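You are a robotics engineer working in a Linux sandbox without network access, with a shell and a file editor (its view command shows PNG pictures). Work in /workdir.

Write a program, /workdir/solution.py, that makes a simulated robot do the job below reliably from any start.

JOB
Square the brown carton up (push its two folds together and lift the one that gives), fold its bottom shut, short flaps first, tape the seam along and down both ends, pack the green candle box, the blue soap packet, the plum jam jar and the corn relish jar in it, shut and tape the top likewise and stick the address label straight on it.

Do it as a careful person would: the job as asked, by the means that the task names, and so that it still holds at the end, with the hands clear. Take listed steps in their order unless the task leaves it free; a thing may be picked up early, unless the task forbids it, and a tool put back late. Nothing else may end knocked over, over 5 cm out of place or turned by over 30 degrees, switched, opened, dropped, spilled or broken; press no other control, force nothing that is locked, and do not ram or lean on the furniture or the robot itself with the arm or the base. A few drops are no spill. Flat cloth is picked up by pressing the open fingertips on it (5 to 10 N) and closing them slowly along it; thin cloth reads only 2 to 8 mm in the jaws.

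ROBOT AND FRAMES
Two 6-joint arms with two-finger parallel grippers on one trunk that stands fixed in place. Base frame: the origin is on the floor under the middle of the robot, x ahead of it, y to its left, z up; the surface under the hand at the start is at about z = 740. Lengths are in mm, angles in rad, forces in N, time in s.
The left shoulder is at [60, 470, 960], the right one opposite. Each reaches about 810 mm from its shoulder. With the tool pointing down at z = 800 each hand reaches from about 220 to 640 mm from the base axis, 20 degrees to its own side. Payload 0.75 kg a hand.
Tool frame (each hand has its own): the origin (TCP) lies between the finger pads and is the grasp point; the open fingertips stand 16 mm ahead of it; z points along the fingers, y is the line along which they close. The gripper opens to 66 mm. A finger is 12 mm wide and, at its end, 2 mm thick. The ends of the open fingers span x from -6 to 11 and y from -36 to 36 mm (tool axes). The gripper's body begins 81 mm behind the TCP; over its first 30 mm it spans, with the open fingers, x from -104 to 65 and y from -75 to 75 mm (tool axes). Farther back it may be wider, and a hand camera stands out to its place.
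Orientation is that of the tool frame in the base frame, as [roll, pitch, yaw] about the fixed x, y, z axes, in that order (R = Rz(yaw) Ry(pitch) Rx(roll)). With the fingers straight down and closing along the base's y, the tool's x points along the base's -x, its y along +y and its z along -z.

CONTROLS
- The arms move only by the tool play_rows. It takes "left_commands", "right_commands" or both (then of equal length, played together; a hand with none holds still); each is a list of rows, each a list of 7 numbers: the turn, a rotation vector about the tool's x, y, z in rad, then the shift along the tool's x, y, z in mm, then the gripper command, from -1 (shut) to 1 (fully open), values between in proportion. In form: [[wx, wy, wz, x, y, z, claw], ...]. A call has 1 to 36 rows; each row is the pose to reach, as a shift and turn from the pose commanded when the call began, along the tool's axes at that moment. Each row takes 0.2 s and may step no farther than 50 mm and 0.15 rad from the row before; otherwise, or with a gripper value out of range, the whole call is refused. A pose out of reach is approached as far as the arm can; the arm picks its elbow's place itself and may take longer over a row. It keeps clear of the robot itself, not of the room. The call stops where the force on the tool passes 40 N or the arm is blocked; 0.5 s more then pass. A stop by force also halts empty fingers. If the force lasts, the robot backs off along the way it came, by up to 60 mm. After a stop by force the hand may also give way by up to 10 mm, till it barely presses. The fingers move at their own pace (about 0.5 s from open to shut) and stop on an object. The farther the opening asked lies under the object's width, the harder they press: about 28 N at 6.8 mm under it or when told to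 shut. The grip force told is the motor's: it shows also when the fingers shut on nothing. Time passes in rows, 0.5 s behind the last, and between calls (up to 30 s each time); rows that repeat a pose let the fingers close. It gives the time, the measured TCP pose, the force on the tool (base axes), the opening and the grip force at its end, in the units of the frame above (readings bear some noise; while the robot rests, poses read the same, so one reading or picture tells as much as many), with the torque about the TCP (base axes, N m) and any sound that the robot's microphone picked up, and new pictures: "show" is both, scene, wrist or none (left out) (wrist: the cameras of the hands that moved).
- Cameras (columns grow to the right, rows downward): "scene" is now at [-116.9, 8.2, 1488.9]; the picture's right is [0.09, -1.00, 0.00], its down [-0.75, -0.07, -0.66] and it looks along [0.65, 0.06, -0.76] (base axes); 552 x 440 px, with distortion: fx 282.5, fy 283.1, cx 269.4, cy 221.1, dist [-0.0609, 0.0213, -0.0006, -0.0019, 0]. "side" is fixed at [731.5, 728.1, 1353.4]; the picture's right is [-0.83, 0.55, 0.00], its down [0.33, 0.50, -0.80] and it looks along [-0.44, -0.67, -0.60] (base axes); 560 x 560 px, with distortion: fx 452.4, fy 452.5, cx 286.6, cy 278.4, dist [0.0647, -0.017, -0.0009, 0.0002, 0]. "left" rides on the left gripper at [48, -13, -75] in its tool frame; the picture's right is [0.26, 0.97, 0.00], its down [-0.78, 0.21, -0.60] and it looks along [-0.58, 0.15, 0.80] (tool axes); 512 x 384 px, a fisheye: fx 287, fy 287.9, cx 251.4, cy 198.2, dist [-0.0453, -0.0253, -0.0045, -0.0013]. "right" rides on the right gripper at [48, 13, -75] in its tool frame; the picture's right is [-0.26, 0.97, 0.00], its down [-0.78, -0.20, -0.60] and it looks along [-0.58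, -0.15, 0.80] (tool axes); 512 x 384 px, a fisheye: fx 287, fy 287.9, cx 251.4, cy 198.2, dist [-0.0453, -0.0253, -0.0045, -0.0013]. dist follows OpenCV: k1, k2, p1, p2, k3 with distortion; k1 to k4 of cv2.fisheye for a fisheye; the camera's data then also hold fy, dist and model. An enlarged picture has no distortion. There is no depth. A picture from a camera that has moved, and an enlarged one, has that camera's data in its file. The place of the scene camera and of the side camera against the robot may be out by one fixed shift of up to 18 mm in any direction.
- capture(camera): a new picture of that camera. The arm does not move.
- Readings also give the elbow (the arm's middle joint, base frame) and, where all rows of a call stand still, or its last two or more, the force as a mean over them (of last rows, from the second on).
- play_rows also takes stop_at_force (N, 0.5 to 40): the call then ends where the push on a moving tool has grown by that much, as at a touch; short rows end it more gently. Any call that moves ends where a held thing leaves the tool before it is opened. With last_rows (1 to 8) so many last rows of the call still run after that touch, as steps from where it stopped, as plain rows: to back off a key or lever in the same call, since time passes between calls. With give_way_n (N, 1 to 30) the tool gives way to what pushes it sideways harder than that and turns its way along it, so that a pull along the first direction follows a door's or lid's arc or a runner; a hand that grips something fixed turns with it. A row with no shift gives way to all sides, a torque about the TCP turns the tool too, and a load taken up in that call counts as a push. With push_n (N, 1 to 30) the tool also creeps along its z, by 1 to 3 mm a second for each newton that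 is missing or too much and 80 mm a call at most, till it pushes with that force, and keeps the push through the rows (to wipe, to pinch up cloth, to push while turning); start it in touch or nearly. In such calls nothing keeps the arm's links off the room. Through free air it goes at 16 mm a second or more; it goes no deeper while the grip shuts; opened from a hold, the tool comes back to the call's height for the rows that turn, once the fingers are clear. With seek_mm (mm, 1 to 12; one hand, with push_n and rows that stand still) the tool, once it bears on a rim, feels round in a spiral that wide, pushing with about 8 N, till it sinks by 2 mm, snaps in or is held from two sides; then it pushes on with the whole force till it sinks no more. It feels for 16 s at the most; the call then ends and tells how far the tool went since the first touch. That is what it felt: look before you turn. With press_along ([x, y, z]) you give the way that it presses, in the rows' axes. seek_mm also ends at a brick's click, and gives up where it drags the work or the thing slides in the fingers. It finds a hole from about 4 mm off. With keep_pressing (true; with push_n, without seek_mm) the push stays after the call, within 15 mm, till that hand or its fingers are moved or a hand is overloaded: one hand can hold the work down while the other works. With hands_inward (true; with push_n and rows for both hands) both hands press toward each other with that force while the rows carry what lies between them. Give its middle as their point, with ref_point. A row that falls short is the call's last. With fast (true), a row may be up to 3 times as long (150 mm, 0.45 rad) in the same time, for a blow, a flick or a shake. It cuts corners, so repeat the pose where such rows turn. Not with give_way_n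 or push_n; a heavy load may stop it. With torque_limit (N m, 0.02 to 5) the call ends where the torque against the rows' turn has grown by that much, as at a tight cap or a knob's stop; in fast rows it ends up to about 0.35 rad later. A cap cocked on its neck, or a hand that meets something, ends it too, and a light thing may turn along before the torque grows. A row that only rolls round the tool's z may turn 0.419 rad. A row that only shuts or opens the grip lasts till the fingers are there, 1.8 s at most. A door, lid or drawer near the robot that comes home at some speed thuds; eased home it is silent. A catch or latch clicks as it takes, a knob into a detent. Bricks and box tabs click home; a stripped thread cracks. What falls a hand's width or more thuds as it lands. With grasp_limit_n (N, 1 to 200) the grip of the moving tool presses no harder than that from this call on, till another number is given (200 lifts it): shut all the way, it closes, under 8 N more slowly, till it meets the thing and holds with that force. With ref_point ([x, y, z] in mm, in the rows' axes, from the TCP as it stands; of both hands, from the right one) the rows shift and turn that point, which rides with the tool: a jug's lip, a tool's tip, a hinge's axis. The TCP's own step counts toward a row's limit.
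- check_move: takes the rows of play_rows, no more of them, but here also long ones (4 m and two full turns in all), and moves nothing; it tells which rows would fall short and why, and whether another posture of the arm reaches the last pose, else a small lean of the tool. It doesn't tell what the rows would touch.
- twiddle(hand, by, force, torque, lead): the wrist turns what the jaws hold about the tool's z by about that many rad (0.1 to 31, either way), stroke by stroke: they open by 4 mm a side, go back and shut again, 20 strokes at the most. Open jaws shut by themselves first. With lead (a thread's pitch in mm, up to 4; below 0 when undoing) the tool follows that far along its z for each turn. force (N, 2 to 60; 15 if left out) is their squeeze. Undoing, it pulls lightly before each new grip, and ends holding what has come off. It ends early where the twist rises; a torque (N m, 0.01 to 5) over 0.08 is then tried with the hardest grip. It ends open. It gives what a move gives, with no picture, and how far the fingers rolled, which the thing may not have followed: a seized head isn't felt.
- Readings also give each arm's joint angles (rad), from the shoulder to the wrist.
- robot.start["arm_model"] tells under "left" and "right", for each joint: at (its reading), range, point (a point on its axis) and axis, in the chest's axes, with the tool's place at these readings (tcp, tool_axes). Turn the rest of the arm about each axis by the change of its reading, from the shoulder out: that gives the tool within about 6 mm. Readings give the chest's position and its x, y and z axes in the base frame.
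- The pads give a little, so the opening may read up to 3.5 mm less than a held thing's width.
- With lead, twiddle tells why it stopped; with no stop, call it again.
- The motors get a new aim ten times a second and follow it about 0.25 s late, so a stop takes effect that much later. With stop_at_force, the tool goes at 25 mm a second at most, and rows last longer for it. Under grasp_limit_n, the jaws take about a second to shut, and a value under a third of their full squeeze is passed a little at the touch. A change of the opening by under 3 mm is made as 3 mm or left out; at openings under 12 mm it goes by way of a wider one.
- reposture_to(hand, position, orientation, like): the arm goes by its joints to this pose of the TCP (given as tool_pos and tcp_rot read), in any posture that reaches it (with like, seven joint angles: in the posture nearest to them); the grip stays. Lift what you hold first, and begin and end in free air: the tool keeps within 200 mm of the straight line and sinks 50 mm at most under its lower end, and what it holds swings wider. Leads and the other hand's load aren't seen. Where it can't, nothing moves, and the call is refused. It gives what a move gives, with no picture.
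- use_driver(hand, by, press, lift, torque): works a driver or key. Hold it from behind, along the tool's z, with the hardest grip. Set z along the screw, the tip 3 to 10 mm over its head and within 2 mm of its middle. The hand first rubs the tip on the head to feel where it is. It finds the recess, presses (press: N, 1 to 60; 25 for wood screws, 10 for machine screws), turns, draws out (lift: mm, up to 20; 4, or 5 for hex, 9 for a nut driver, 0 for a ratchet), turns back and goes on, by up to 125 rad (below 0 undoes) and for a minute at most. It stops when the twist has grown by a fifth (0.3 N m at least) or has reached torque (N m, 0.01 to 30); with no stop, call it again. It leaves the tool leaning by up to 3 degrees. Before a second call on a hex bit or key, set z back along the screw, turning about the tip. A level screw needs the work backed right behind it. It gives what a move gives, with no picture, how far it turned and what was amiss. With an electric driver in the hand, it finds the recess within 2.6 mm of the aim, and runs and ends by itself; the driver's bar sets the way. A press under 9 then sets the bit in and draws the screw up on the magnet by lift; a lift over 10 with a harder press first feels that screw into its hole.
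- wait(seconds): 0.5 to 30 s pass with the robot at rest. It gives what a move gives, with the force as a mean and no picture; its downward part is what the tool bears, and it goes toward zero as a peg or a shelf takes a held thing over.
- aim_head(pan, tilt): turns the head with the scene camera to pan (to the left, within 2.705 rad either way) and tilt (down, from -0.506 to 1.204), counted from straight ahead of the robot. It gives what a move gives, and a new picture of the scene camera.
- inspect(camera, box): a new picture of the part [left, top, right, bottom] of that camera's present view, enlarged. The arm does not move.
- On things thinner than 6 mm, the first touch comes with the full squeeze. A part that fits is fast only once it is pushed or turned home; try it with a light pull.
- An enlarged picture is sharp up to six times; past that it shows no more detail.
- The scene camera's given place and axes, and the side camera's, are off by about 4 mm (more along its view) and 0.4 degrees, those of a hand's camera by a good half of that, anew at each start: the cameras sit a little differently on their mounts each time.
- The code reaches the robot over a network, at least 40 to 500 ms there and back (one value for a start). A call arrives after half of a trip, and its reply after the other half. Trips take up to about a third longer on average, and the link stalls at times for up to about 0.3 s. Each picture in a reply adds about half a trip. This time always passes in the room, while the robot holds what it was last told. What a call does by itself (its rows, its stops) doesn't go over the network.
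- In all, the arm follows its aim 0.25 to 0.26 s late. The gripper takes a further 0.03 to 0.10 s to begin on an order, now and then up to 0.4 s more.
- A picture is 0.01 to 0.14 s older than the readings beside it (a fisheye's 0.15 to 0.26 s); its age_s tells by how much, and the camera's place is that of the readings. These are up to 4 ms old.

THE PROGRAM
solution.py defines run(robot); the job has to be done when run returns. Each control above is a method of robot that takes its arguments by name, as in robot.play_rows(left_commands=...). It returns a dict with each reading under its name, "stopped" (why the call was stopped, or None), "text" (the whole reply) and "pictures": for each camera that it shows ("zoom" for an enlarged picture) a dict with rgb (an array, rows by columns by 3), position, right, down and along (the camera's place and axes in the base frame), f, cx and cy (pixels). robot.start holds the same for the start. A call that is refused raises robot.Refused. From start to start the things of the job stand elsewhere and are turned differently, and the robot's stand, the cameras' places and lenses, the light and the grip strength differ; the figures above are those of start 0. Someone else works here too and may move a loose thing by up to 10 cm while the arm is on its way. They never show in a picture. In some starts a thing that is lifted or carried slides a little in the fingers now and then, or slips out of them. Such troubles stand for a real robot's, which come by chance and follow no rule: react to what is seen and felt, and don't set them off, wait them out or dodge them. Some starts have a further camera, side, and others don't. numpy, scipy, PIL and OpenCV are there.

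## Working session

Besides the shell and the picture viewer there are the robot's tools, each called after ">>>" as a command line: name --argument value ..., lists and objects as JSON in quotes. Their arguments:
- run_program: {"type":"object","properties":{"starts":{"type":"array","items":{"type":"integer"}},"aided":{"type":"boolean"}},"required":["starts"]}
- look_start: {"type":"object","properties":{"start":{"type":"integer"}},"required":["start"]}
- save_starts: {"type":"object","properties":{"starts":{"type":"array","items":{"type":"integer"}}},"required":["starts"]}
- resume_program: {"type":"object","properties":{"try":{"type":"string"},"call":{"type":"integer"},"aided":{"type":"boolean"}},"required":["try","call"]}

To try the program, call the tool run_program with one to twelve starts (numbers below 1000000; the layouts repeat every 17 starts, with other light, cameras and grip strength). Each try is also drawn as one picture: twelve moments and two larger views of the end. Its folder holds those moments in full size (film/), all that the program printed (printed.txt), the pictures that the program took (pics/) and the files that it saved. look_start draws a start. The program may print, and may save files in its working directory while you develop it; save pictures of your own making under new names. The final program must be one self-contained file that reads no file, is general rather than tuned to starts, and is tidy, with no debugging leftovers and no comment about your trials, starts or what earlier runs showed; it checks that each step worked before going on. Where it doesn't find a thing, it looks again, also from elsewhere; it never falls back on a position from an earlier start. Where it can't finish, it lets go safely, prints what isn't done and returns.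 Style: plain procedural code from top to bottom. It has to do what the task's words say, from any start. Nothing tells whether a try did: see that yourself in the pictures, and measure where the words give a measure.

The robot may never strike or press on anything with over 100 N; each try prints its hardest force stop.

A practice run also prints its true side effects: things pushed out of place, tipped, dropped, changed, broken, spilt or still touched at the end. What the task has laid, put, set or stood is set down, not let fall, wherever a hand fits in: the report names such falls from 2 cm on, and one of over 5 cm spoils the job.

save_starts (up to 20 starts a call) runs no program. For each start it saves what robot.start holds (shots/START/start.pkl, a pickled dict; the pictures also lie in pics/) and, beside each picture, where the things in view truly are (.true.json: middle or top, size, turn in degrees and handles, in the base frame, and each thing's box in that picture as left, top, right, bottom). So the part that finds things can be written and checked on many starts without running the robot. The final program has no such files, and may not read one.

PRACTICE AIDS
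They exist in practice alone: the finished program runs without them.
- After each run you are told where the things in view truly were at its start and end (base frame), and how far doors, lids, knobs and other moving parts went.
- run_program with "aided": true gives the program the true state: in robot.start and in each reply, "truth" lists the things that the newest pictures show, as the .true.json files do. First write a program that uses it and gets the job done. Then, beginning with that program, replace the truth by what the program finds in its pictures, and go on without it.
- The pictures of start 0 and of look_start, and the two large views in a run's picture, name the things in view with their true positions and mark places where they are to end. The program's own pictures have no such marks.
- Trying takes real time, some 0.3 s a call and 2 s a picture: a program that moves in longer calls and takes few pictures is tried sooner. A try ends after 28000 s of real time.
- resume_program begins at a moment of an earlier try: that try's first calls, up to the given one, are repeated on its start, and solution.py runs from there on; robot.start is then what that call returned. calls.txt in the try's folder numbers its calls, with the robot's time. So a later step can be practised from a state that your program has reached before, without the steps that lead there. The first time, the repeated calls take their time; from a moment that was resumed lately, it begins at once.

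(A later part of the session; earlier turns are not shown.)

```bash
cd /workdir && cat look1.py dev.py mk.py dry.py
```

```text
# ------------------------------------------------------------------ looking

ERRORS = {'left': np.zeros(12), 'right': np.zeros(12), 'scene': np.zeros(6)}


def spin(degrees):
    return Rotation.from_rotvec(np.radians(degrees)).as_matrix()


def moved(picture, pivot, change):
    """The picture with its camera shifted by change[:3] and turned about a pivot by change[3:]."""
    R = spin(change[3:])
    return {**picture, 'position': pivot + change[:3] + R @ (picture['position'] - pivot),
            'axes': R @ picture['axes']}


def influences(hand, q):
    """How a hand's camera shifts and turns for a degree of each joint, and for errors of its mount."""
    position, R = forward(hand, q)
    columns = [10 * np.r_[p - position, np.degrees(rotvec(M @ R.T))]
               for p, M in (forward(hand, q + d) for d in np.radians(np.eye(6) / 10))]
    return np.c_[np.array(columns).T, np.kron(np.eye(2), R)]


def glance(hand):
    LINK['reply'] = LINK['robot'].wait(seconds=0.5)
    reply = LINK['robot'].capture(camera=hand)
    return moved(develop(reply['pictures'][hand]), reading(hand)[0], influences(hand, joints(hand)) @ ERRORS[hand])


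def zoom(point, half):
    """An enlarged picture from the head, half mm to either side of a point."""
    view = WORLD['view']
    size = view['size']
    reach = half * view['f'] / ((point - view['position']) @ view['axes'][:, 2]) * size / size[0]
    centre = np.clip(project(view, point), reach, size - 1 - reach)
    reply = LINK['robot'].inspect(camera='scene', box=[int(v) for v in (*centre - reach, *centre + reach)])
    picture = develop(reply['pictures']['zoom'])
    return moved(picture, picture['position'], ERRORS['scene'])


def viewing_postures(hand, count):
    """Postures as unlike as may be, from which a hand's camera sees the flat carton."""
    rng, found = np.random.default_rng(1), []
    mount, view = np.array([48, -13 * SIDE[hand], -75]), axes([-0.58, 0.15 * SIDE[hand], 0.8], Y)
    for _ in range(600):
        ray = unit([*rng.normal(0, 0.4, 2), -1])
        R = axes(ray, rng.normal(size=3)) @ view.T
        position = WORLD['box']['middle'] - 330 * ray - R @ mount
        found += [q for q in postures(hand, position, R)
                  if position[0] > 250 and joint_margin(q) > 0.3 and q[4] > 0.4 and abs(q[3]) < 1.7 and q[2] > 0.7]
    found = np.array(found)
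    room = clearance(hand, found, OPEN, ('arm',))
    found = found[room >= min(50, np.median(room))]
    picked = [found[0]]
    while len(picked) < count:
        picked.append(found[np.argmax(np.min([np.linalg.norm((found - q) / found.std(0), axis=1) for q in picked], 0))])
    return sorted(picked, key=lambda q: q[5])


def camera_error(picture, pivot, parts, guess, doubt):
    """How the camera would have to be moved to see the carton where it was thought to be."""
    return fit(picture, evidence(picture, like_flat_card(picture)),
               lambda x: list((np.array(parts) - pivot - x[:3]) @ spin(x[3:]) + pivot),
               guess, [40, 40, 40, 6, 6, 6], [reach for reach in (40, 30, 20, 12, 8, 5, 4, 4) if reach <= doubt])


def solve_errors(views, parts):
    """Put what the cameras see down to the joints' offsets, the mounts and the carton's own place."""
    columns = {'left': slice(0, 12), 'right': slice(12, 24), 'scene': slice(24, 30)}
    spread = np.array([0.7, 0.2, 0.2, 2, 2, 2, 2, 2, 2, 0.3, 0.3, 0.3] * 2 + [8, 8, 8, 0.3, 0.3, 0.3, 50, 50, 5])
    errors = np.zeros(33)
    for doubt in (40, 20, 8):
        normal, right, good = np.diag(spread**-2), np.zeros(33), []
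        for camera, picture, pivot, influence in views:
            slopes = np.zeros((6, 33))
            slopes[:, columns[camera]] = influence
            slopes[:, 30:] = -np.c_[np.eye(6)[:, :2], np.r_[np.radians(np.cross(Z, pivot - WORLD['box']['middle'])), Z]]
            error, certainty, match = camera_error(picture, pivot, parts, slopes @ errors, doubt)
            if doubt == 8: log('   view', camera, error, error - slopes @ errors, round(match, 2))
            if match > 0.6:
                certainty = np.linalg.inv(np.linalg.inv(certainty) + np.diag([0.5, 0.5, 0.5, 0.15, 0.15, 0.15])**2)
                normal += slopes.T @ certainty @ slopes
                right += slopes.T @ certainty @ error
                good.append(camera)
        errors = np.linalg.solve(normal, right)
    if min(good.count(hand) for hand in HANDS) < 3:
        raise Trouble('the cameras do not agree on the carton')
    return {camera: errors[part] for camera, part in columns.items()}


def calibrate():
    """Each hand's camera and the head look at the flat carton, so that all three agree on places."""
    middle, views = WORLD['box']['middle'], []
    for hand in HANDS:
        for q in viewing_postures(hand, 5):
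            travel(hand, q, OPEN)
            views.append((hand, glance(hand), reading(hand)[0], influences(hand, joints(hand))))
        park(hand)
    picture = look_at_carton()
    if np.linalg.norm(WORLD['box']['middle'] - middle) > 4:
        raise Trouble('the carton was moved')
    views.append(('scene', picture, picture['position'], np.eye(6)))
    ERRORS.update(solve_errors(views, carton_parts('lying', carton_guess())))
    for hand in HANDS:
        offset = ARM[hand]['offset'] = np.radians(ERRORS[hand][:6])
        q = ARM[hand]['q'] + offset
        ARM[hand].update(q=q, target=ARM[hand]['target'] + offset, aim=(*forward(hand, q), OPEN))
    look_at_carton()
    look_at_goods()
    look_at('address label')
    look_for(['leaflet'], WORLD['things']['leaflet'][0], 340)


def carton_guess(yaw=0, wall=0):
    box = WORLD['box']
    return np.r_[box['middle'], yaw_of(box['u']) + yaw, box['wall'] + wall, box['folds'],
                 [90 * (box['state'] == 'upright')] * 4]


def find_carton(picture, yaws, walls, reach):
    state, flat = WORLD['box']['state'], WORLD['box']['wall'] < 5 and walls == (0,)
    upper, lower = {'lying': (1, 1), 'standing': (10, 4), 'upright': (12, 0.1)}[state]
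    spread = [30, 30, 0.1 if state == 'lying' else 1, 10, 0.1 if flat else 2 if state == 'upright' else 10,
              *[upper] * 4, *[lower] * 4]
    likeness = like_flat_card(picture) if flat else like_card(picture)
    return locate(picture, evidence(picture, likeness), lambda x: carton_parts(state, x),
                  [carton_guess(yaw, wall) for yaw in yaws for wall in walls], spread, reach)


def look_at_carton(yaws=(0, -12, 12), walls=(0,), reach=130):
    for half in (290, 380, 480):
        picture = zoom(WORLD['blocks']['carton'][0], half)
        x, match = find_carton(picture, yaws, walls, reach)
        saw_carton(x, match)
        if match > 0.5:
            set_box(middle=x[:2], u=heading(x[3]), wall=x[4])
            WORLD['box']['seen folds'] = x[5:9]
            return picture
        yaws, walls, reach = range(-48, 49, 12), (0, -20, 20), reach + 60
    raise Trouble('the carton is not to be seen')


def set_thing(name, x):
    centre, R = np.array([x[0], x[1], TABLE + LOOKS[name][1]]), turn(Z, x[2])
    WORLD['things'][name] = centre, x[2]
    if name == 'address label':
        WORLD['blocks']['feeder'] = block(centre + R @ [0, 14, -37], [120, 142, 78], R)
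    elif name == 'leaflet':
        WORLD['blocks'][name] = block(centre + R @ turn(Y, -54) @ [0, 0, -30], [336, 426, 66], R @ turn(Y, -54))
    else:
        WORLD['blocks'][name] = block(centre, GOODS.get(name, (307, 125, 58)), R)


def find(picture, name, place, yaws, reach):
    """Look for a thing round a place in a picture, note it if it is there, and say how well it matches."""
    likeness = LOOKS[name][2](picture)
    signs = 2 * likeness - 1 if name == 'address label' else evidence(picture, likeness)
    if 'jar' in name:
        centre, yaw = WORLD['things']['red tape gun']
        signs = np.minimum(signs, 1 - silhouette(picture, thing_parts('red tape gun', [*centre[:2], yaw])))
    x, match = locate(picture, signs, lambda x: thing_parts(name, x), [(*place[:2], yaw) for yaw in yaws],
                      [30, 30, 0.1 if 'jar' in name else 15], reach)
    saw_thing(name, x, match)
    if match > 0.3:
        set_thing(name, x)
    return match


def turns_of(name, yaw):
    return [0] if 'jar' in name else yaw + np.arange(-80, 81, 20) / (1 if name in GOODS else 1.6)


def look_for(names, place, half, yaw=0):
    """Find things with the head camera, in ever wider views."""
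    for wider in (1, 1.35, 1.8):
        picture = zoom(place, wider * half)
        names = [name for name in names if find(picture, name, place, turns_of(
            name, WORLD['things'].get(name, (place, yaw))[1]), 1.2 * wider * half) <= 0.3]
        if not names:
            return
    raise Trouble(f'the {names[0]} is not to be seen')


def look_at(name):
    look_for([name], WORLD['things'][name][0], 260 if name == 'red tape gun' else 180)


def look_at_goods():
    names = [name for name in ('red tape gun', *GOODS) if name in WORLD['blocks']]
    places = np.array([WORLD['things'][name][0] for name in names])
    look_for(names, (places.min(0) + places.max(0)) / 2, 300)


def look_from_hand(name):
    """Where the left hand's camera does not see a thing close by, the head looks for it."""
    centre, yaw = WORLD['things'][name]
    match = find(glance('left'), name, centre, [yaw], 30)
    if match < (0.3 if np.linalg.norm(WORLD['things'][name][0] - centre) < 15 else 0.6):
        set_thing(name, [*centre[:2], yaw])
        park('left')
        look_at_goods()


def choose_station():
    WORLD['station'] = np.array([np.clip(WORLD['box']['middle'][0] - 55, 365, 392), 5, TABLE])


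def survey():
    """Find everything on the table."""
    WORLD.update(blocks={}, things={})
    park(*HANDS)
    view = develop(LINK['robot'].aim_head(pan=0.0, tilt=0.9)['pictures']['scene'])
    WORLD['view'] = {key: view[key] for key in ('position', 'axes', 'f', 'middle', 'size')}
    set_box(state='lying', middle=on_plane(view, view['middle'] + [0, 20], TABLE), u=Y, wall=2.2, folds=[0, 0, 0, 0])
    look_at_carton(range(-30, 31, 15), reach=250)
    look_at_carton()
    middle = WORLD['box']['middle']
    look_for(['red tape gun', *GOODS], middle + [60, 390, 0], 340, -90)
    look_for(['address label'], middle + [100, -300, 75], 260, -90)
    look_for(['leaflet'], middle + [360, 0, 130], 420)
    choose_station()


# ================= development harness (never in the final program) =================
import pickle, base64, traceback
np.set_printoptions(precision=1, suppress=True, linewidth=200)
DRY = globals().get('DRY', False)
def log(*a):
    if DRY:
        if 'option' in str(a[0]): print(*a)
    else:
        with open('log.txt', 'a') as f: print(f"[{LINK.get('calls',0)} {LINK['reply']['time']}]", *a, file=f)
def save_state():
    if DRY: return
    with open('state.pkl', 'ab') as f: pickle.dump((LINK['calls'], pickle.dumps((ARM, WORLD, ERRORS))), f)
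class Counting:
    def __init__(s, robot): s._r = robot
    def __getattr__(s, n):
        f = getattr(s._r, n)
        if n in ('start', 'Refused'): return f
        def call(**kw):
            r = f(**kw); LINK['calls'] += 1
            if r.get('pictures'): LINK['last_truth'] = r.get('truth', [])
            x = [l[:170] for l in r['text'].split('\n') if l.startswith(('stopped', 'heard')) or 'leant' in l or 'out of reach' in l]
            if x: log('!!', x)
            if n == 'play_rows' and not DRY:
                with open('forces.pkl', 'ab') as g: pickle.dump((LINK['calls'], {h: (ARM[h]['command'], r[h + '_joint angles'], r[h + '_tool_pos'], r[h + '_tcp_rot'], r[h + '_contact_force'], r[h + '_wrist_torque']) for h in HANDS}), g)
            if r.get('pictures') and not DRY:
                with open('truth.pkl', 'ab') as g: pickle.dump((LINK['calls'], LINK.get('stage'), r.get('truth', []), {h: (joints(h), gap(h), reading(h)) for h in HANDS}, {**WORLD.get('box', {}), 'errors': dict(ERRORS), 'hold': WORLD.get('hold'), 'things': dict(WORLD.get('things', {}))}), g)
            return r
        return call
def note(tag):
    if DRY: return
    log(tag, *[f"{h[0]}: e={pose(h)[0]-aim(h)[0]} F={np.array(LINK['reply'][h+'_contact_force']).round()} gap={gap(h):.0f}" for h in HANDS])
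_choose = choose
def choose(hand, options, skip=('carton', 'arm'), held=False):
    i, q = _choose(hand, options, skip, held); keys = options[i]; Q = trace(hand, keys, q)
    c = clearances(hand, Q, max(k[2] for k in keys), skip); c = {n: round(v.min()) for n, v in c.items() if v.min() < (5 if DRY else 15) and (n != 'table' or (LINK['stage'] == 'turn_over' and v.min() < -3)) and (n!='stand' or v.min()<-12)}
    m = min(map(joint_margin, Q)); b = np.abs(Q[:, 4]).min()
    e = Q[:,2].min()-CRANK
    if DRY and not globals().get('VERBOSE'):
        w = {**{n.split()[-2 if ' ' in n else 0]: v for n, v in c.items() if v < 0}, **({'m': round(m, 2)} if m < 0.08 else {}), **({'q4': round(b, 2)} if b < 0.12 else {}), **({'el': round(e, 2)} if e < 0.25 else {})}
        LINK.setdefault('warn', {})[LINK['stage'] + ':' + hand[0] + (str(len(WORLD['blocks'])) + '+' * (ARM[hand]['load'] is not None) if 'pack' in LINK['stage'] else '')] = ','.join(f'{k}={v}' for k, v in w.items())
    else: log(f"   {LINK.get('stage')} {hand} option {i}/{len(options)} margin {m:.2f} q4 {b:.2f} elbow {e:.2f}", c)
    return i, q
def true_carton():
    T = {t['name']: t for t in LINK.get('last_truth', [])}
    if 'brown carton' not in T: return None
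    t = T['brown carton']; state = WORLD['box']['state']
    s = ' '.join(''.join(w[0] for w in n.split()[2:]) + f"={v['now']:.0f}" for n, v in sorted(T.items()) if n.startswith('brown carton') and 'flap' in n and abs(v['now']) > 1.5 and (state != 'upright' or 'top' in n or abs(v['now'] - 90) > 3))
    ws = [abs(k - T['brown carton ' + w + ' wall']['now']) for w, k in (('left', 0), ('right', 0), ('back', 180)) if 'brown carton ' + w + ' wall' in T]
    wall = ws[0] if ws else WORLD['box']['wall']; u = -heading(t['yaw']); c = np.array(t['centre'])
    if state == 'upright': u, wall = -u, 180 - wall
    m = c - 85 * cosd(wall) * u if t['tilt'] < 45 else c - 86.7 * (u * cosd(wall) + np.cross(Z, u) * sind(wall))
    return m, u, wall, (f"tilt={t['tilt']} z={t['foot_top_z'][0]:.0f} " if t['tilt'] not in (0, 90) or round(t['foot_top_z'][0]) not in (740, 741, 742, 825, 826) else '') + s
def saw_carton(x, match):
    t = true_carton()
    log(f"look {x[:2].round()} yaw {x[3]:.0f} wall {x[4]:.0f} m {match:.2f}", *(['err', np.r_[x[:2] - t[0][:2], wrap(x[3] - yaw_of(t[1])), x[4] - t[2]].round(), t[3]] if t else []))
def saw_thing(name, x, match):
    t = {t['name']: t for t in LINK.get('last_truth', [])}.get(name)
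    log(f"   saw {name.split()[-2:][0]} {x.round()} m {match:.2f}", *(['err', np.r_[x[:2] - t['centre'][:2], 0 if 'jar' in name else wrap(x[2] - t['yaw'], 180)].round()] if t else []))
def saw_held(x, match, held):
    t = {t['name']: t for t in LINK.get('last_truth', [])}.get('red tape gun'); p, R = pose('left'); P = lambda v: p + R @ (x[:3] + held @ (v - GRIP)); M = np.array([*box_axes(), Z])
    if t: ec, eh = M @ (P(np.zeros(3)) - t['centre']), M @ (P(np.array([-93.3, -17.2, 0])) - t['handles'][0])
    log(f'   held {x.round()} m {match:.2f} roller', where(P(ROLLER)).round(), *(['err c', ec.round(), 'h', eh.round()] if t else []))
def side_zoom(P, half):
    pic = WORLD.get('side')
    if pic is None: return zoom(P, half)
    c = project(pic, P); w = half * pic['f'] / np.linalg.norm(P - pic['position'])
    try: LINK['robot'].inspect(camera='side', box=[int(max(0, c[0] - w)), int(max(0, c[1] - w)), int(min(559, c[0] + w)), int(min(559, c[1] + w))])
    except LINK['robot'].Refused: LINK['calls'] += 0
def peek(side=False):
    if DRY: return
    (side_zoom if side else zoom)(WORLD['blocks']['carton'][0], 290); t = true_carton()
    if t: log(f'   true {t[0][:2].round()} yaw {yaw_of(t[1]):.0f} wall {t[2]:.0f}', t[3])
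def run(robot):
    LINK['calls'] = globals().get('CALLS', 0); connect(Counting(robot))
    if not DRY and 'side' in robot.start.get('pictures', {}): WORLD['side'] = {k: v for k, v in develop(robot.start['pictures']['side']).items() if k in ('position', 'f', 'middle', 'axes')}
    if 'SAVED' in globals():
        a, w, e = pickle.loads(base64.b64decode(SAVED)); ARM.update(a); WORLD.update(w); ERRORS.update(e)
    for stage in STAGES:
        LINK['stage'] = stage
        if not DRY: log('=====', stage); save_state()
        try: eval(stage if '(' in stage else stage + '()')
        except Trouble as e:
            print('TROUBLE in', stage, e, [f.name+':'+str(f.lineno) for f in traceback.extract_tb(e.__traceback__)[2:]]); log('TROUBLE', e); return finish()
    if not DRY: log('===== end'); save_state(); print('done', LINK['reply']['time']); finish()
def finish():
    if not DRY and 'carton' in WORLD['blocks']: log('END'); peek(); peek(True)
def check(hand, keys):
    Q = trace(hand, [aim(hand), *keys], ARM[hand]['q'])
    if Q is None: return
    c = clearances(hand, Q, 22, ('carton',)); c = {n: round(v.min()) for n, v in c.items() if v.min() < 10 and (n != 'stand' or v.min() < -12)}
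    m = min(map(joint_margin, Q)); b = np.abs(Q[:, 4]).min()
    if min([0,*[v + 12 * (n in ('stand', 'arm')) - 10 * (n == 'leaflet') for n, v in c.items()]]) < -6 or m < 0.1 or b < 0.15 or Q[:,2].min()-CRANK < 0.35: log(f"   {LINK.get('stage')} option: check {where(keys[-1][0]+keys[-1][1]@WORLD['hold'][0]).round()} margin {m:.2f} q4 {b:.2f} elbow {Q[:,2].min()-CRANK:.2f}", c)
def see_roller(P=None):
    if not DRY: (zoom if P is not None and where(P)[0] < 0 else side_zoom)(pose('left')[0] + pose('left')[1] @ WORLD['hold'][0] if P is None else P, 130)
DRY_WIDTH = {'take_gun': 22}
def see_goods():
    if DRY: return
    for t in LINK['robot'].capture(camera='left').get('truth', []):
        if t['name'] in GOODS and t['name'] not in WORLD['blocks']: log('   in', t['name'], where(np.array(t['centre'])).round(), round(wrap(t['yaw'] - yaw_of(WORLD['box']['u']), 180)), t['tilt'])
def see_label(tag):
    if DRY: return
    note(tag); (side_zoom if tag in ('end', 'up 40', 'up 10') else zoom)(pose('right')[0] if tag != 'end' else at(0, 0, 0), 130); t = {t['name']: t for t in LINK['last_truth']}.get('address label')
    if t: log('   label', where(np.array(t['centre'])).round(), round(t['yaw'] - yaw_of(WORLD['box']['u'])), t['tilt'], t['foot_top_z'])
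"""mk.py FIRST LAST [TRY_FOLDER] : solution.py for the stages FIRST..LAST (resumed at FIRST from that try)"""
import sys,pickle,base64,glob,re,os
ALL=[l.strip() for l in open('stages.txt') if l.strip()]
def source(extra=''):
    return ''.join(open(f).read() for f in ['core.py','model.py','sight.py','look1.py']+sorted(glob.glob('work?.py'))+['dev.py'])+(open('exp.py').read() if os.path.exists('exp.py') else '')+extra
if __name__=='__main__':
    a,b=sys.argv[1:3]; i=ALL.index(a); stages=ALL[i:ALL.index(b)+1] if b in ALL else b.split(';')
    extra=f'\nSTAGES={stages!r}\n'
    if len(sys.argv)>3:
        d=glob.glob(f'runs/{int(sys.argv[3]):03d}_start'+(sys.argv[4] if len(sys.argv)>4 else '*'))[0]; marks=[l for l in open(d+'/log.txt') if '=====' in l]
        line=[l for l in marks if l.split('===== ')[1].strip()==a] or [marks[-1]]
        call=int(line[0][1:].split()[0]); f=open(d+'/state.pkl','rb')
        while True:
            s=pickle.load(f)
            if s[0]==call: break
        extra+=f'CALLS={call}\nSAVED={base64.b64encode(s[1])!r}\n'; print('resume',os.path.basename(d),'call',call,line[0].strip())
    open('solution.py','w').write(source(extra))
"""Kinematics-only stand-in: dry.py [-v] START... (all stages)"""
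import sys,pickle,json,glob,time,numpy as np
from scipy.spatial.transform import Rotation as Rot
import core as K, mk
class Fake:
    class Refused(Exception): pass
    def __init__(s,n):
        s.start=pickle.load(open(f'shots/{n}/start.pkl','rb')); T={}
        for f in glob.glob(f'shots/{n}/pics/*.true.json'):
            for t in json.load(open(f))['things']: T[t['name']]=t
        if 'red tape gun' not in T:
            c,y={4:((480,370),-82),9:((640,330),-82),13:((610,450),-82),14:((560,390),-60),16:((570,470),-82)}[n]
            T['red tape gun']={'name':'red tape gun','centre':[*c,769],'size':[307,125,58],'yaw':y}
        s.start['truth']=list(T.values()); s.r=dict(s.start); s.calls=0; s.pics=0
        s.cmd={h:(np.array(s.r[h+'_tool_pos']),Rot.from_euler('xyz',s.r[h+'_tcp_rot']).as_matrix()) for h in K.HANDS}
        s.q={h:np.delete(np.array(s.r[h+'_joint angles']),2) for h in K.HANDS}; s.qc={h:s.q[h].copy() for h in K.HANDS}
    def out(s,dt=0.1):
        s.calls+=1; s.r=dict(s.r); s.r['time']=round(s.r['time']+dt,1); s.r['stopped']=None; s.r['text']=''; return s.r
    def play_rows(s,**kw):
        r=s.out(0)
        for h in K.HANDS:
            rows=kw.get(h+'_commands')
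            if not rows: continue
            assert len(rows)<=36
            p0,R0=s.cmd[h]
            for row in rows:
                p=p0+R0@row[3:6]; R=R0@Rot.from_rotvec(row[:3]).as_matrix(); q=K.inverse(h,p,R,s.qc[h])
                if q is None: print('DRY: out of reach',s.M['LINK']['stage'],h,p); continue
                if np.abs(q-s.qc[h]).max()>0.7: print('DRY: jump',s.M['LINK']['stage'],h,p,(q-s.qc[h]).round(2).tolist())
                s.qc[h]=q; w,sag=K.softness(q); s.q[h]=np.clip(s.q[h],q+sag-w,q+sag+w)
            s.cmd[h]=(p,R); pm,Rm=K.forward(h,s.q[h])
            r[h+'_tool_pos']=pm.tolist(); r[h+'_tcp_rot']=Rot.from_matrix(Rm).as_euler('xyz').tolist()
            r[h+'_joint angles']=np.insert(s.q[h],2,0).tolist(); r[h+'_finger_gap']=max(33*(1+rows[-1][6]),s.width()); n=len(rows)
        r['time']=round(r['time']+0.2*n+0.6,1)
        return r
    def width(s): return s.M.get('DRY_WIDTH',{}).get(s.M['LINK'].get('stage','').split('(')[0],2.5) if not s.M['LINK'].get('dry width') else s.M['LINK']['dry width']
    def wait(s,seconds): return s.out(seconds)
    def capture(s,camera): return s.out()
    def inspect(s,camera,box): return s.out()
    def aim_head(s,pan,tilt): return s.out()
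LEAF=[[f+96,e-210,0] for f,e in zip([640,670,660,670,545,572,560,590,730,730,680,620,610,740,700,570,690],[220,230,170,130,170,230,90,160,130,110,50,170,240,160,120,150,230])]
def one(n):
    import io,contextlib
    buf=io.StringIO()
    with contextlib.redirect_stdout(buf):
        t=time.time(); R=Fake(n); M={'DRY':True,'VERBOSE':'-v' in sys.argv,'TRUE_LEAFLET':'-l' in sys.argv}; exec(compile(mk.source(f'\nSTAGES={mk.ALL!r}\n'),'sol','exec'),M); R.M=M
        def feel(ds,reach,**kw): M['play']({h:[M['shifted'](M['aim'](h),(18 if h=='right' and len(ds)>1 else 10)*d)] for h,d in ds.items()}); return True
        def survey():
            W=M['WORLD']; W.update(blocks={},things={}); M['park'](*K.HANDS); T={t['name']:t for t in R.start['truth']}; t=T['brown carton']; u=-K.heading(t['yaw'])
            M['set_box'](state='lying',middle=np.array(t['centre'])-85*u,u=u,wall=2.2,folds=[0]*4)
            for k in (*M['GOODS'],'red tape gun','address label'): M['set_thing'](k,[*T[k]['centre'][:2],T[k]['yaw']])
            M['set_thing']('leaflet',LEAF[n]); M['choose_station']()
        for k in ('calibrate','look_at_carton','look_at','look_at_goods','look_from_hand','look_at_held_gun'): M[k]=lambda *a,**k:None
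        M['survey']=survey; exec(open('dry_more.py').read(),M)
        M['feel']=feel; M['squeeze']=lambda:12; M['press_folds']=lambda f:None; M['span']=lambda c=iter(range(0,-1000,-10)):next(c); M['bear']=lambda *a:None; M['run'](R)
    return f"--- {n}: {R.calls} calls {R.r['time']} s, cpu {time.time()-t:.0f} "+' '.join(f'{k}({v})' for k,v in M['LINK'].get('warn',{}).items() if v)+"\n"+buf.getvalue()
if __name__=='__main__':
    from multiprocessing import Pool
    starts=[int(a) for a in sys.argv[1:] if a[0]!='-'] or range(17)
    with Pool(2) as P:
        for s in P.imap(one,starts): print(s,end='')
```

```bash
cd /workdir && cat work1.py
```

```text
# ------------------------------------------------- squaring and standing up

STATION_YAW = 35.0


def yielded(wall, share):
    """How far the left fold has come toward the right one; it waits till the carton is half open."""
    return share * SHORT * np.interp(wall, [48, 88], [0, 1])


def left_fold_keys(walls, share, swing, tilt, offset):
    """The edge of the shut left fingertips is at the left fold, which stays on the table."""
    u, n = box_axes()
    keys = []
    for wall in walls:
        along = (LONG + SHORT) / 2 + 1 - yielded(wall, share)
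        point = WORLD['box']['middle'] + along * u + offset * n + np.interp(wall, [40, 52, 88], [5, 8.5, 11]) * Z
        R = turn(u, -tilt) @ turn(Z, swing) @ leaning(-u, max(19, wall - 56))
        keys.append((point - R @ [11, 0, 16], R, 0))
    return keys


def right_fold_keys(walls, share, offset, flip):
    """The outer right fingertip sits in the groove of the right fold and leads it along its arc.

    From square on, the inner fingertip presses on top and the outer one lies behind the wall.
    """
    u, n = box_axes()

    def key(wall, radius, inward, up, lean, opening, finger):
        along = (SHORT - LONG) / 2 - 1 - radius * cosd(wall) - yielded(wall, share) + inward
        point = WORLD['box']['middle'] + along * u + offset * n + (4.5 + radius * sind(wall) + up) * Z
        return tips_at(point, axes(u * sind(lean) - Z * cosd(lean), flip * u), opening, finger * flip)

    keys = []
    for wall in walls:
        if wall <= 88:
            keys.append(key(wall, SHORT - np.interp(wall, [30, 80], [0, 6]), 0, 0,
                            np.interp(wall, [20, 60], [15, 12]), 54, -1))
        elif wall <= 91:
            keys.append(key(88, SHORT, 55, -3, 25 * (wall == 91), 54 if wall == 89 else OPEN, 1))
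        else:
            keys.append(key(wall, SHORT, 55 - 28 * np.tan(np.radians(wall - 90)), -3, 25, OPEN, 1))
    return keys


def fold_path(hand, walls, way):
    """From above the table beside the fold, then along its arc."""
    keys = (left_fold_keys if hand == 'left' else right_fold_keys)(walls, *way)
    out = 12 * SIDE[hand] * box_axes()[0]
    return [shifted(keys[0], out + 50 * Z), shifted(keys[0], out + 8 * Z), *keys,
            shifted(keys[-1], out + 10 * Z), shifted(keys[-1], 2 * out + 45 * Z)]


def fold_ways():
    """How each hand is best turned to its fold, and how the two share the way."""
    def best(hand, ways, walls):
        return ways[choose(hand, [fold_path(hand, walls, way) for way in ways])[0]]

    walls = [2, 8, 30, 60, 88, 91, 128]
    offset = best('right', [(0.4, offset, flip) for offset in (0, 20, -20, 35) for flip in (1, -1)], walls)[1]
    left = best('left', [(share, swing, tilt, across) for swing in (0, -20, 20) for tilt in (0, 20, 35)
                         for share in (0.8, 0.4, 0) for across in (0, 35, -25) if abs(across - offset) < 50],
                [2, 30, 55, 70, 88])
    return {'left': left, 'right': best('right', [(left[0], offset, flip) for flip in (1, -1)], walls)}


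def press_folds(force):
    for hand in HANDS:
        ARM[hand]['force'] = -force * SIDE[hand] * WORLD['box']['u']


def span():
    return np.linalg.norm(pose('left')[0] - pose('right')[0])


def leave_folds():
    u = WORLD['box']['u']
    ease(*HANDS)
    play({h: [shifted(aim(h), 14 * SIDE[h] * u + up * Z) for up in (4, 50)] for h in HANDS}, step=12)
    look_at_carton()


def free_carton():
    """Two fingertips slide the flat carton out from under the robot's stand and away from the feeder."""
    def options():
        keys = [tips_at(WORLD['box']['middle'] - a * u + 10 * Z, leaning(heading(yaw), 0, flip), 50)
                for a in (70, 110, 30) for yaw in (50, 90, 10) for flip in (-1, 1)]
        return [[shifted(k, 50 * Z), shifted(k, 9 * Z), k, shifted(k, way), shifted(k, way + 50 * Z)] for k in keys]

    for _ in range(4):
        u, n = box_axes()
        ahead = 205 - WORLD['box']['middle'][0] + (LONG + SHORT) / 2 * abs(u[0]) + (HIGH / 2 + FLAP) * abs(n[0])
        aside = 12 - room_along('right', fold_path('right', [2, 8, 30], fold_ways()['right']), 'feeder')
        if max(ahead, aside) < 10:
            return
        way = (ahead > 0) * (ahead + 10) * X + (aside > 0) * (aside + 20) * u
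        log('   option: drag', way)
        keys = approach({'right': options}, look_at_carton)['right']
        move('right', keys[1], step=20)
        feel({'right': -Z}, 30)
        bear('right', 11)
        nudge('right', way, step=7)
        note('dragged')
        ease('right')
        move('right', keys[-1])
        set_box(middle=WORLD['box']['middle'] + way)
        look_at_carton()


def lift_fold(ways, walls, height):
    """The left fingertips stand on the table; the right one pushes the carton against them and lifts.

    If the carton opens, this returns each hand's keys for the angles in walls, put right by what was felt.
    """
    keys = approach({h: lambda h=h: [fold_path(h, walls[h], ways[h])] for h in HANDS}, look_at_carton)
    u = WORLD['box']['u']
    play({h: k[1:2] for h, k in keys.items()}, step=20)
    if not feel({h: -Z for h in HANDS}, 39):
        raise Trouble('the hands do not feel the table')
    level = pose('right')[0][2] + height
    log('touch', *[(pose(h)[0] - keys[h][2][0])[2].round(1) for h in HANDS])
    for along in (0, 7, 7):
        nudge('right', along * u + np.clip(level - pose('right')[0][2], -2, 2 if along else height) * Z, step=5)
    if not feel({'right': u}, 36):
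        return None
    for force in (10, 20):
        press_folds(force)
        play({h: [aim(h)] for h in HANDS})
    note(f"squeezed at {pose('right')[0][2] - level + height:.1f}")
    keys = {h: [shifted(key, aim(h)[0] - k[2][0]) for key in k[2:]] for h, k in keys.items()}
    before = span()
    move('right', *keys['right'][1:3], step=8)
    press_folds(13)
    play({'left': [aim('left')], 'right': keys['right'][3:7]}, step=12)
    note(f'lifted {span() - before:.1f}'); peek()
    if -26 < span() - before < -6 and lag('left', Z) > -5 and (push('right', u) > 4 or DRY):
        return keys
    ease(*HANDS)
    play({'left': [aim('left')], 'right': keys['right'][5::-1]}, step=12)
    return None


def square_up():
    """Push the folds together and lift the right one; bend the walls past square to set them."""
    rise = [2, *range(8, 89, 4)]
    walls = {'left': rise, 'right': [*rise, 89, 90, 90, 91, *range(92, 129, 4), *range(124, 99, -4)]}
    for height in (9, 10.5, 7.5, 12, 6, 9):
        ways = fold_ways()
        keys = lift_fold(ways, walls, height)
        if keys:
            break
        leave_folds()
    else:
        raise Trouble('no fold gives')
    square, u = len(rise), WORLD['box']['u']
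    for force, first, last in ((10, 7, 12), (6, 12, 17), (3, 17, square)):
        press_folds(force)
        play({h: k[first:last] for h, k in keys.items()}, step=14)
        note('arc')
    ease('right')
    move('right', keys['right'][square], step=8, bend=4)
    bear('right', 9)
    move('right', *keys['right'][square + 1:square + 6], step=8, bend=4)
    bear('right', 14)
    note('caged'); peek()
    front = WORLD['box']['middle'] + (SHORT / 2 + 12 - yielded(88, ways['left'][0])) * u
    set_box(middle=front - SHORT / 2 * cosd(100) * u, wall=100)
    ease('left')
    move('left', *keys['left'][-2:])
    park('left')
    for first in (square + 6, square + 10):
        move('right', *keys['right'][first:first + 4], step=12)
        bear('right', 12)
        note('bent'); peek()
    move('right', *keys['right'][square + 14:-2], step=12)
    look_at_carton(walls=(0, -20, 20, -45, -70))
    if WORLD['box']['wall'] < 80:
        raise Trouble('the carton did not open')


def upper_wall():
    """The middle of the lying carton's upper wall."""
    box = WORLD['box']
    return (box['middle'] - SHORT / 2 * cosd(box['wall']) * box['u']
            + (SHORT * sind(box['wall']) + 1.5 * CARD) * Z)


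def carrying_keys(slant, offset, delay, flip):
    """Pinch the upper bottom flap, then carry the carton, bottom up, to the station."""
    u, n = box_axes()
    start, goal = upper_wall(), WORLD['station']

    def key(wall, M, bent, opening):
        flap, normal = M @ [0, cosd(bent), sind(bent)], M @ [0, -sind(bent), cosd(bent)]
        point = wall + M @ [offset, HIGH / 2, 0] + (FLAP - 17) * flap
        return point, axes(M[:, 0] * sind(slant) - flap * cosd(slant), flip * normal), opening

    lying = np.c_[u, n, Z]
    pinch = key(start, lying, 16, OPEN)
    keys = [shifted(pinch, -55 * pinch[1][:, 2] - 16 * Z), shifted(pinch, -12 * Z), shifted(pinch, 0, 0)]
    for t, height in ((0, 125), (0.05, 175), (0.15, 190), (0.3, 200), (0.5, 200), (0.75, 190), (1, 170), (1, 134)):
        M = turn(Z, (STATION_YAW - yaw_of(u)) * t**delay) @ turn(u, 90 * t) @ lying
        middle = (start + (goal - start) * t) * [1, 1, 0] + (TABLE + height) * Z
        keys.append(key(middle + M @ [-20 * t, 0, SHORT / 2], M, 16 + 10 * min(1, 2 * t), 0))
    return keys + [shifted(keys[-1], 0, OPEN), shifted(keys[-1], -55 * keys[-1][1][:, 2], OPEN)]


def stand_up():
    """The left hand keeps the carton open while the right one takes it and stands it up."""
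    def holding():
        point = upper_wall() + 55 * WORLD['box']['u']
        keys = [tips_at(point, slanting(azimuth, lean, flip), 0) for azimuth in (180, 210, 240)
                for lean in (25, 40) for flip in (1, -1)]
        return [[shifted(k, 45 * Z), shifted(k, -3 * Z), shifted(k, 60 * Z)] for k in keys]

    held = approach({'left': holding}, look_at_carton, ('carton',))['left']
    move('left', held[1], step=12)
    bear('left', 8)
    ease('right')
    nudge('right', 45 * Z - 15 * WORLD['box']['u'], step=12)
    look_at_carton(walls=(0, -20, -45))
    if WORLD['box']['wall'] < 75:
        raise Trouble('the carton fell shut again')
    ways = [(slant, offset, delay, flip) for slant in (35, 45, 25) for offset in (0, -35)
            for delay in (1, 0.5, 2) for flip in (1, -1)]
    keys = approach({'right': lambda: [carrying_keys(*way) for way in ways]}, look_at_carton)['right']
    move('right', keys[1], step=15)
    move('right', keys[2], keys[2], keys[2], step=5)
    note('pinched')
    if not 1 < gap('right') < 7:
        raise Trouble('the flap is not between the fingers')
    ease('left')
    move('left', held[2], step=20)
    park('left')
    move('right', *keys[3:-3], step=22)
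    note('hanging')
    move('right', keys[-3], step=8)
    jaws('right', OPEN)
    move('right', keys[-1], step=15)
    set_box(state='standing', middle=WORLD['station'], u=heading(STATION_YAW), wall=78)
    look_at_carton(walls=(0, -15, 12))


# --------------------------------------------------------- folding the flaps

def front_wall():
    """The middle of the front wall's upper crease, also while the carton is askew."""
    wall = WORLD['box']['wall']
    return at((SHORT / 2 + 2) * cosd(wall), (SHORT / 2 + 2) * sind(wall), 0)


def draw_into_place(yaw):
    """Pinch the front flap from above and draw the carton to the station."""
    def keys(lean, flip):
        def key(crease, u, opening):
            R = axes(-Z * cosd(lean) - u * sind(lean), flip * np.cross(Z, u))
            return tips_at(crease + 40 * u + 61 * Z, R, opening)

        place = WORLD['station'] + (SHORT / 2 + 2) * heading(yaw + 90) + (at(0, 0, -1)[2] - TABLE) * Z
        pinch = key(front_wall(), WORLD['box']['u'], OPEN)
        return [shifted(pinch, 55 * Z), pinch, shifted(pinch, 0, 0), key(place, heading(yaw), 0)]

    way = approach({'left': lambda: [keys(lean, flip) for lean in (0, 10, 20) for flip in (1, -1)]},
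                   look_at_carton)['left']
    move('left', way[1], step=15)
    jaws('left', 0)
    if not 1 < gap('left') < 7:
        raise Trouble('the front flap is not between the fingers')
    move('left', way[3], step=12)
    set_box(middle=WORLD['station'] - SHORT / 2 * cosd(WORLD['box']['wall']) * heading(yaw), u=heading(yaw))


def release_flap():
    jaws('left', OPEN)
    nudge('left', 60 * Z)


def turn_for_taping():
    """The nearer the leaflet, the farther the carton is turned, so that the gun passes beside it."""
    yaw = np.interp(WORLD['station'][0], [365, 392], [35 if WORLD['box']['state'] == 'standing' else 42, 31])
    if abs(yaw_of(WORLD['box']['u']) - yaw) > 2.5 or np.linalg.norm(WORLD['box']['middle'] - WORLD['station']) > 12:
        draw_into_place(yaw)
        release_flap()
        look_at_carton()


def squaring_keys(lean):
    """Push the near flap beside the pinched wall: the carton comes square and the flap folds in."""
    u, n = box_axes()

    def key(wall, inward, height, opening, across):
        back = -u * cosd(wall) - n * sind(wall)
        out = np.cross(back, Z)
        point = front_wall() - (LONG / 2 + 2) * u + across * back + (2 - inward) * out + (height - 2) * Z
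        return tips_at(point, leaning(-out, lean, -1), opening)

    wall = min(WORLD['box']['wall'], 90)
    steps = ((0, 66, 3, 60, 53), (15, 66, 5, 60, 53), (30, 64, 6, 54, 56), (45, 60, 6, 44, 61),
             (60, 56, 5, 28, 68), (75, 52, 4, 16, 78), (90, 48, 2, 0, 80), (105, 46, 0, 0, 80))
    return [key(wall - 8, -25, 64, 60, 53), key(wall, 0, 64, 60, 53)] + [
        key(90, r * sind(fold) + more, r * cosd(fold), opening, across)
        for fold, r, more, opening, across in steps]


def creasing_keys(end, first, last, roll, flip):
    """Astride an end wall, one finger folds the short flap in and squeezes it against the wall.

    Bent that far, the flap springs back only to level.
    """
    u, n = box_axes()
    R = axes(-(Z * cosd(roll) + n * sind(roll)) * cosd(24) - end * u * sind(24), flip * end * u)
    steps = ((0, 66, 66), (25, 62, 66), (45, 56, 66), (70, 50, 66), (90, 48, 66), (110, 48, 66),
             (125, 47, 58), (140, 44, 44), (155, 40, 26), (165, 38, 15), (170, 38, 8))
    keys = [tips_at(on_short_flap(end, 0, r, fold), R, opening, -flip)
            for fold, r, opening in steps if first <= fold <= last]
    way_out = [k for k in keys[:0:-1]] + [shifted(keys[1], 55 * Z - 15 * end * u)]
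    return [shifted(keys[0], 20 * end * u + 8 * Z)] + keys + way_out


def crease(hand, end, first, last=170):
    keys = approach({hand: lambda: [creasing_keys(end, first, last, roll, flip)
                                    for roll in (0, 10, 20, 30, -10) for flip in (1, -1)]},
                    look_at_carton)[hand]
    half = len(keys) // 2 + 1
    move(hand, *keys[1:half], step=6)
    note('creased')
    move(hand, *keys[half:], step=10)


def fold_bottom_short_flaps():
    draw_into_place(STATION_YAW)
    look_at_carton()
    keys = approach({'right': lambda: [squaring_keys(lean) for lean in (55, 50)]}, look_at_carton)['right']
    move('right', *keys[1:], step=6)
    settle('right')
    set_box(middle=WORLD['station'], wall=88, folds=[0, 0, 0, 95])
    look_at_carton()
    if WORLD['box']['wall'] < 83:
        raise Trouble('the carton is not square')
    R = aim('right')[1]
    move('right', tips_at(on_short_flap(-1, 0, 48, 80), R, 0), tips_at(on_short_flap(-1, 0, 52, 50), R, 10),
         tips_at(at(-128, 0, 48), R, 40), tips_at(at(-140, 0, 10), R, 56), tips_at(at(-136, 0, -22), R, 56),
         tips_at(at(-127, 0, -22), R, 56), step=14)
    release_flap()
    set_box(folds=[0, 0, 0, 50])
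    crease('left', 1, 0)
    set_box(folds=[0, 92, 0, 50])
    withdraw('right', 30)
    crease('right', -1, 25)
    set_box(folds=[0, 92, 0, 92])
    look_at_carton()


def long_flap_keys(side, a, first, R):
    keys = [tips_at(on_long_flap(side, a, 60, fold), R, 0) for fold in range(first, 91, 15)]
    return [shifted(keys[0], 25 * side * box_axes()[1]), *keys, shifted(keys[-1], -5 * Z)]


def front_flap_options(first):
    return [long_flap_keys(1, 88, first, slanting(azimuth, lean, flip))
            for azimuth in (-90, -110) for lean in (40, 46) for flip in (1, -1)]


def back_flap_options(first):
    """The shut fingers fold the back flap; in five more keys one of them reaches over the seam."""
    def keys(R, flip):
        point, raised = on_long_flap(-1, 80, 60, 90) - 6 * Z, turn(turn(Z, 40) @ box_axes()[0], 12) @ R
        return [*long_flap_keys(-1, 80, first, R), *[tips_at(point, raised, w, flip) for w in (0, 22, 44, OPEN)],
                tips_at(point - 4 * Z, R, OPEN, flip)]

    return [keys(slanting(40, lean, flip), flip) for lean in (45, 50) for flip in (1, -1)]


def hold_seam(keys):
    """The right hand takes over both long flaps, which frees the left one."""
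    set_box(folds=[88, 92, 88, 92])
    note('folded'); peek()
    move('right', *keys, step=7, bend=4)
    bear('right', 9)
    note('holding')
    n = box_axes()[1]
    move('left', shifted(aim('left'), 20 * n + 40 * Z), shifted(aim('left'), 100 * n + 100 * Z))
    set_box(flaps_up=0, spread=0)
    look_at_carton()


def fold_long_flaps():
    keys = approach({'left': lambda: front_flap_options(0), 'right': lambda: back_flap_options(0)}, look_at_carton)
    play({'left': keys['left'][1:], 'right': keys['right'][1:-5]}, step=7)
    hold_seam(keys['right'][-5:])
```

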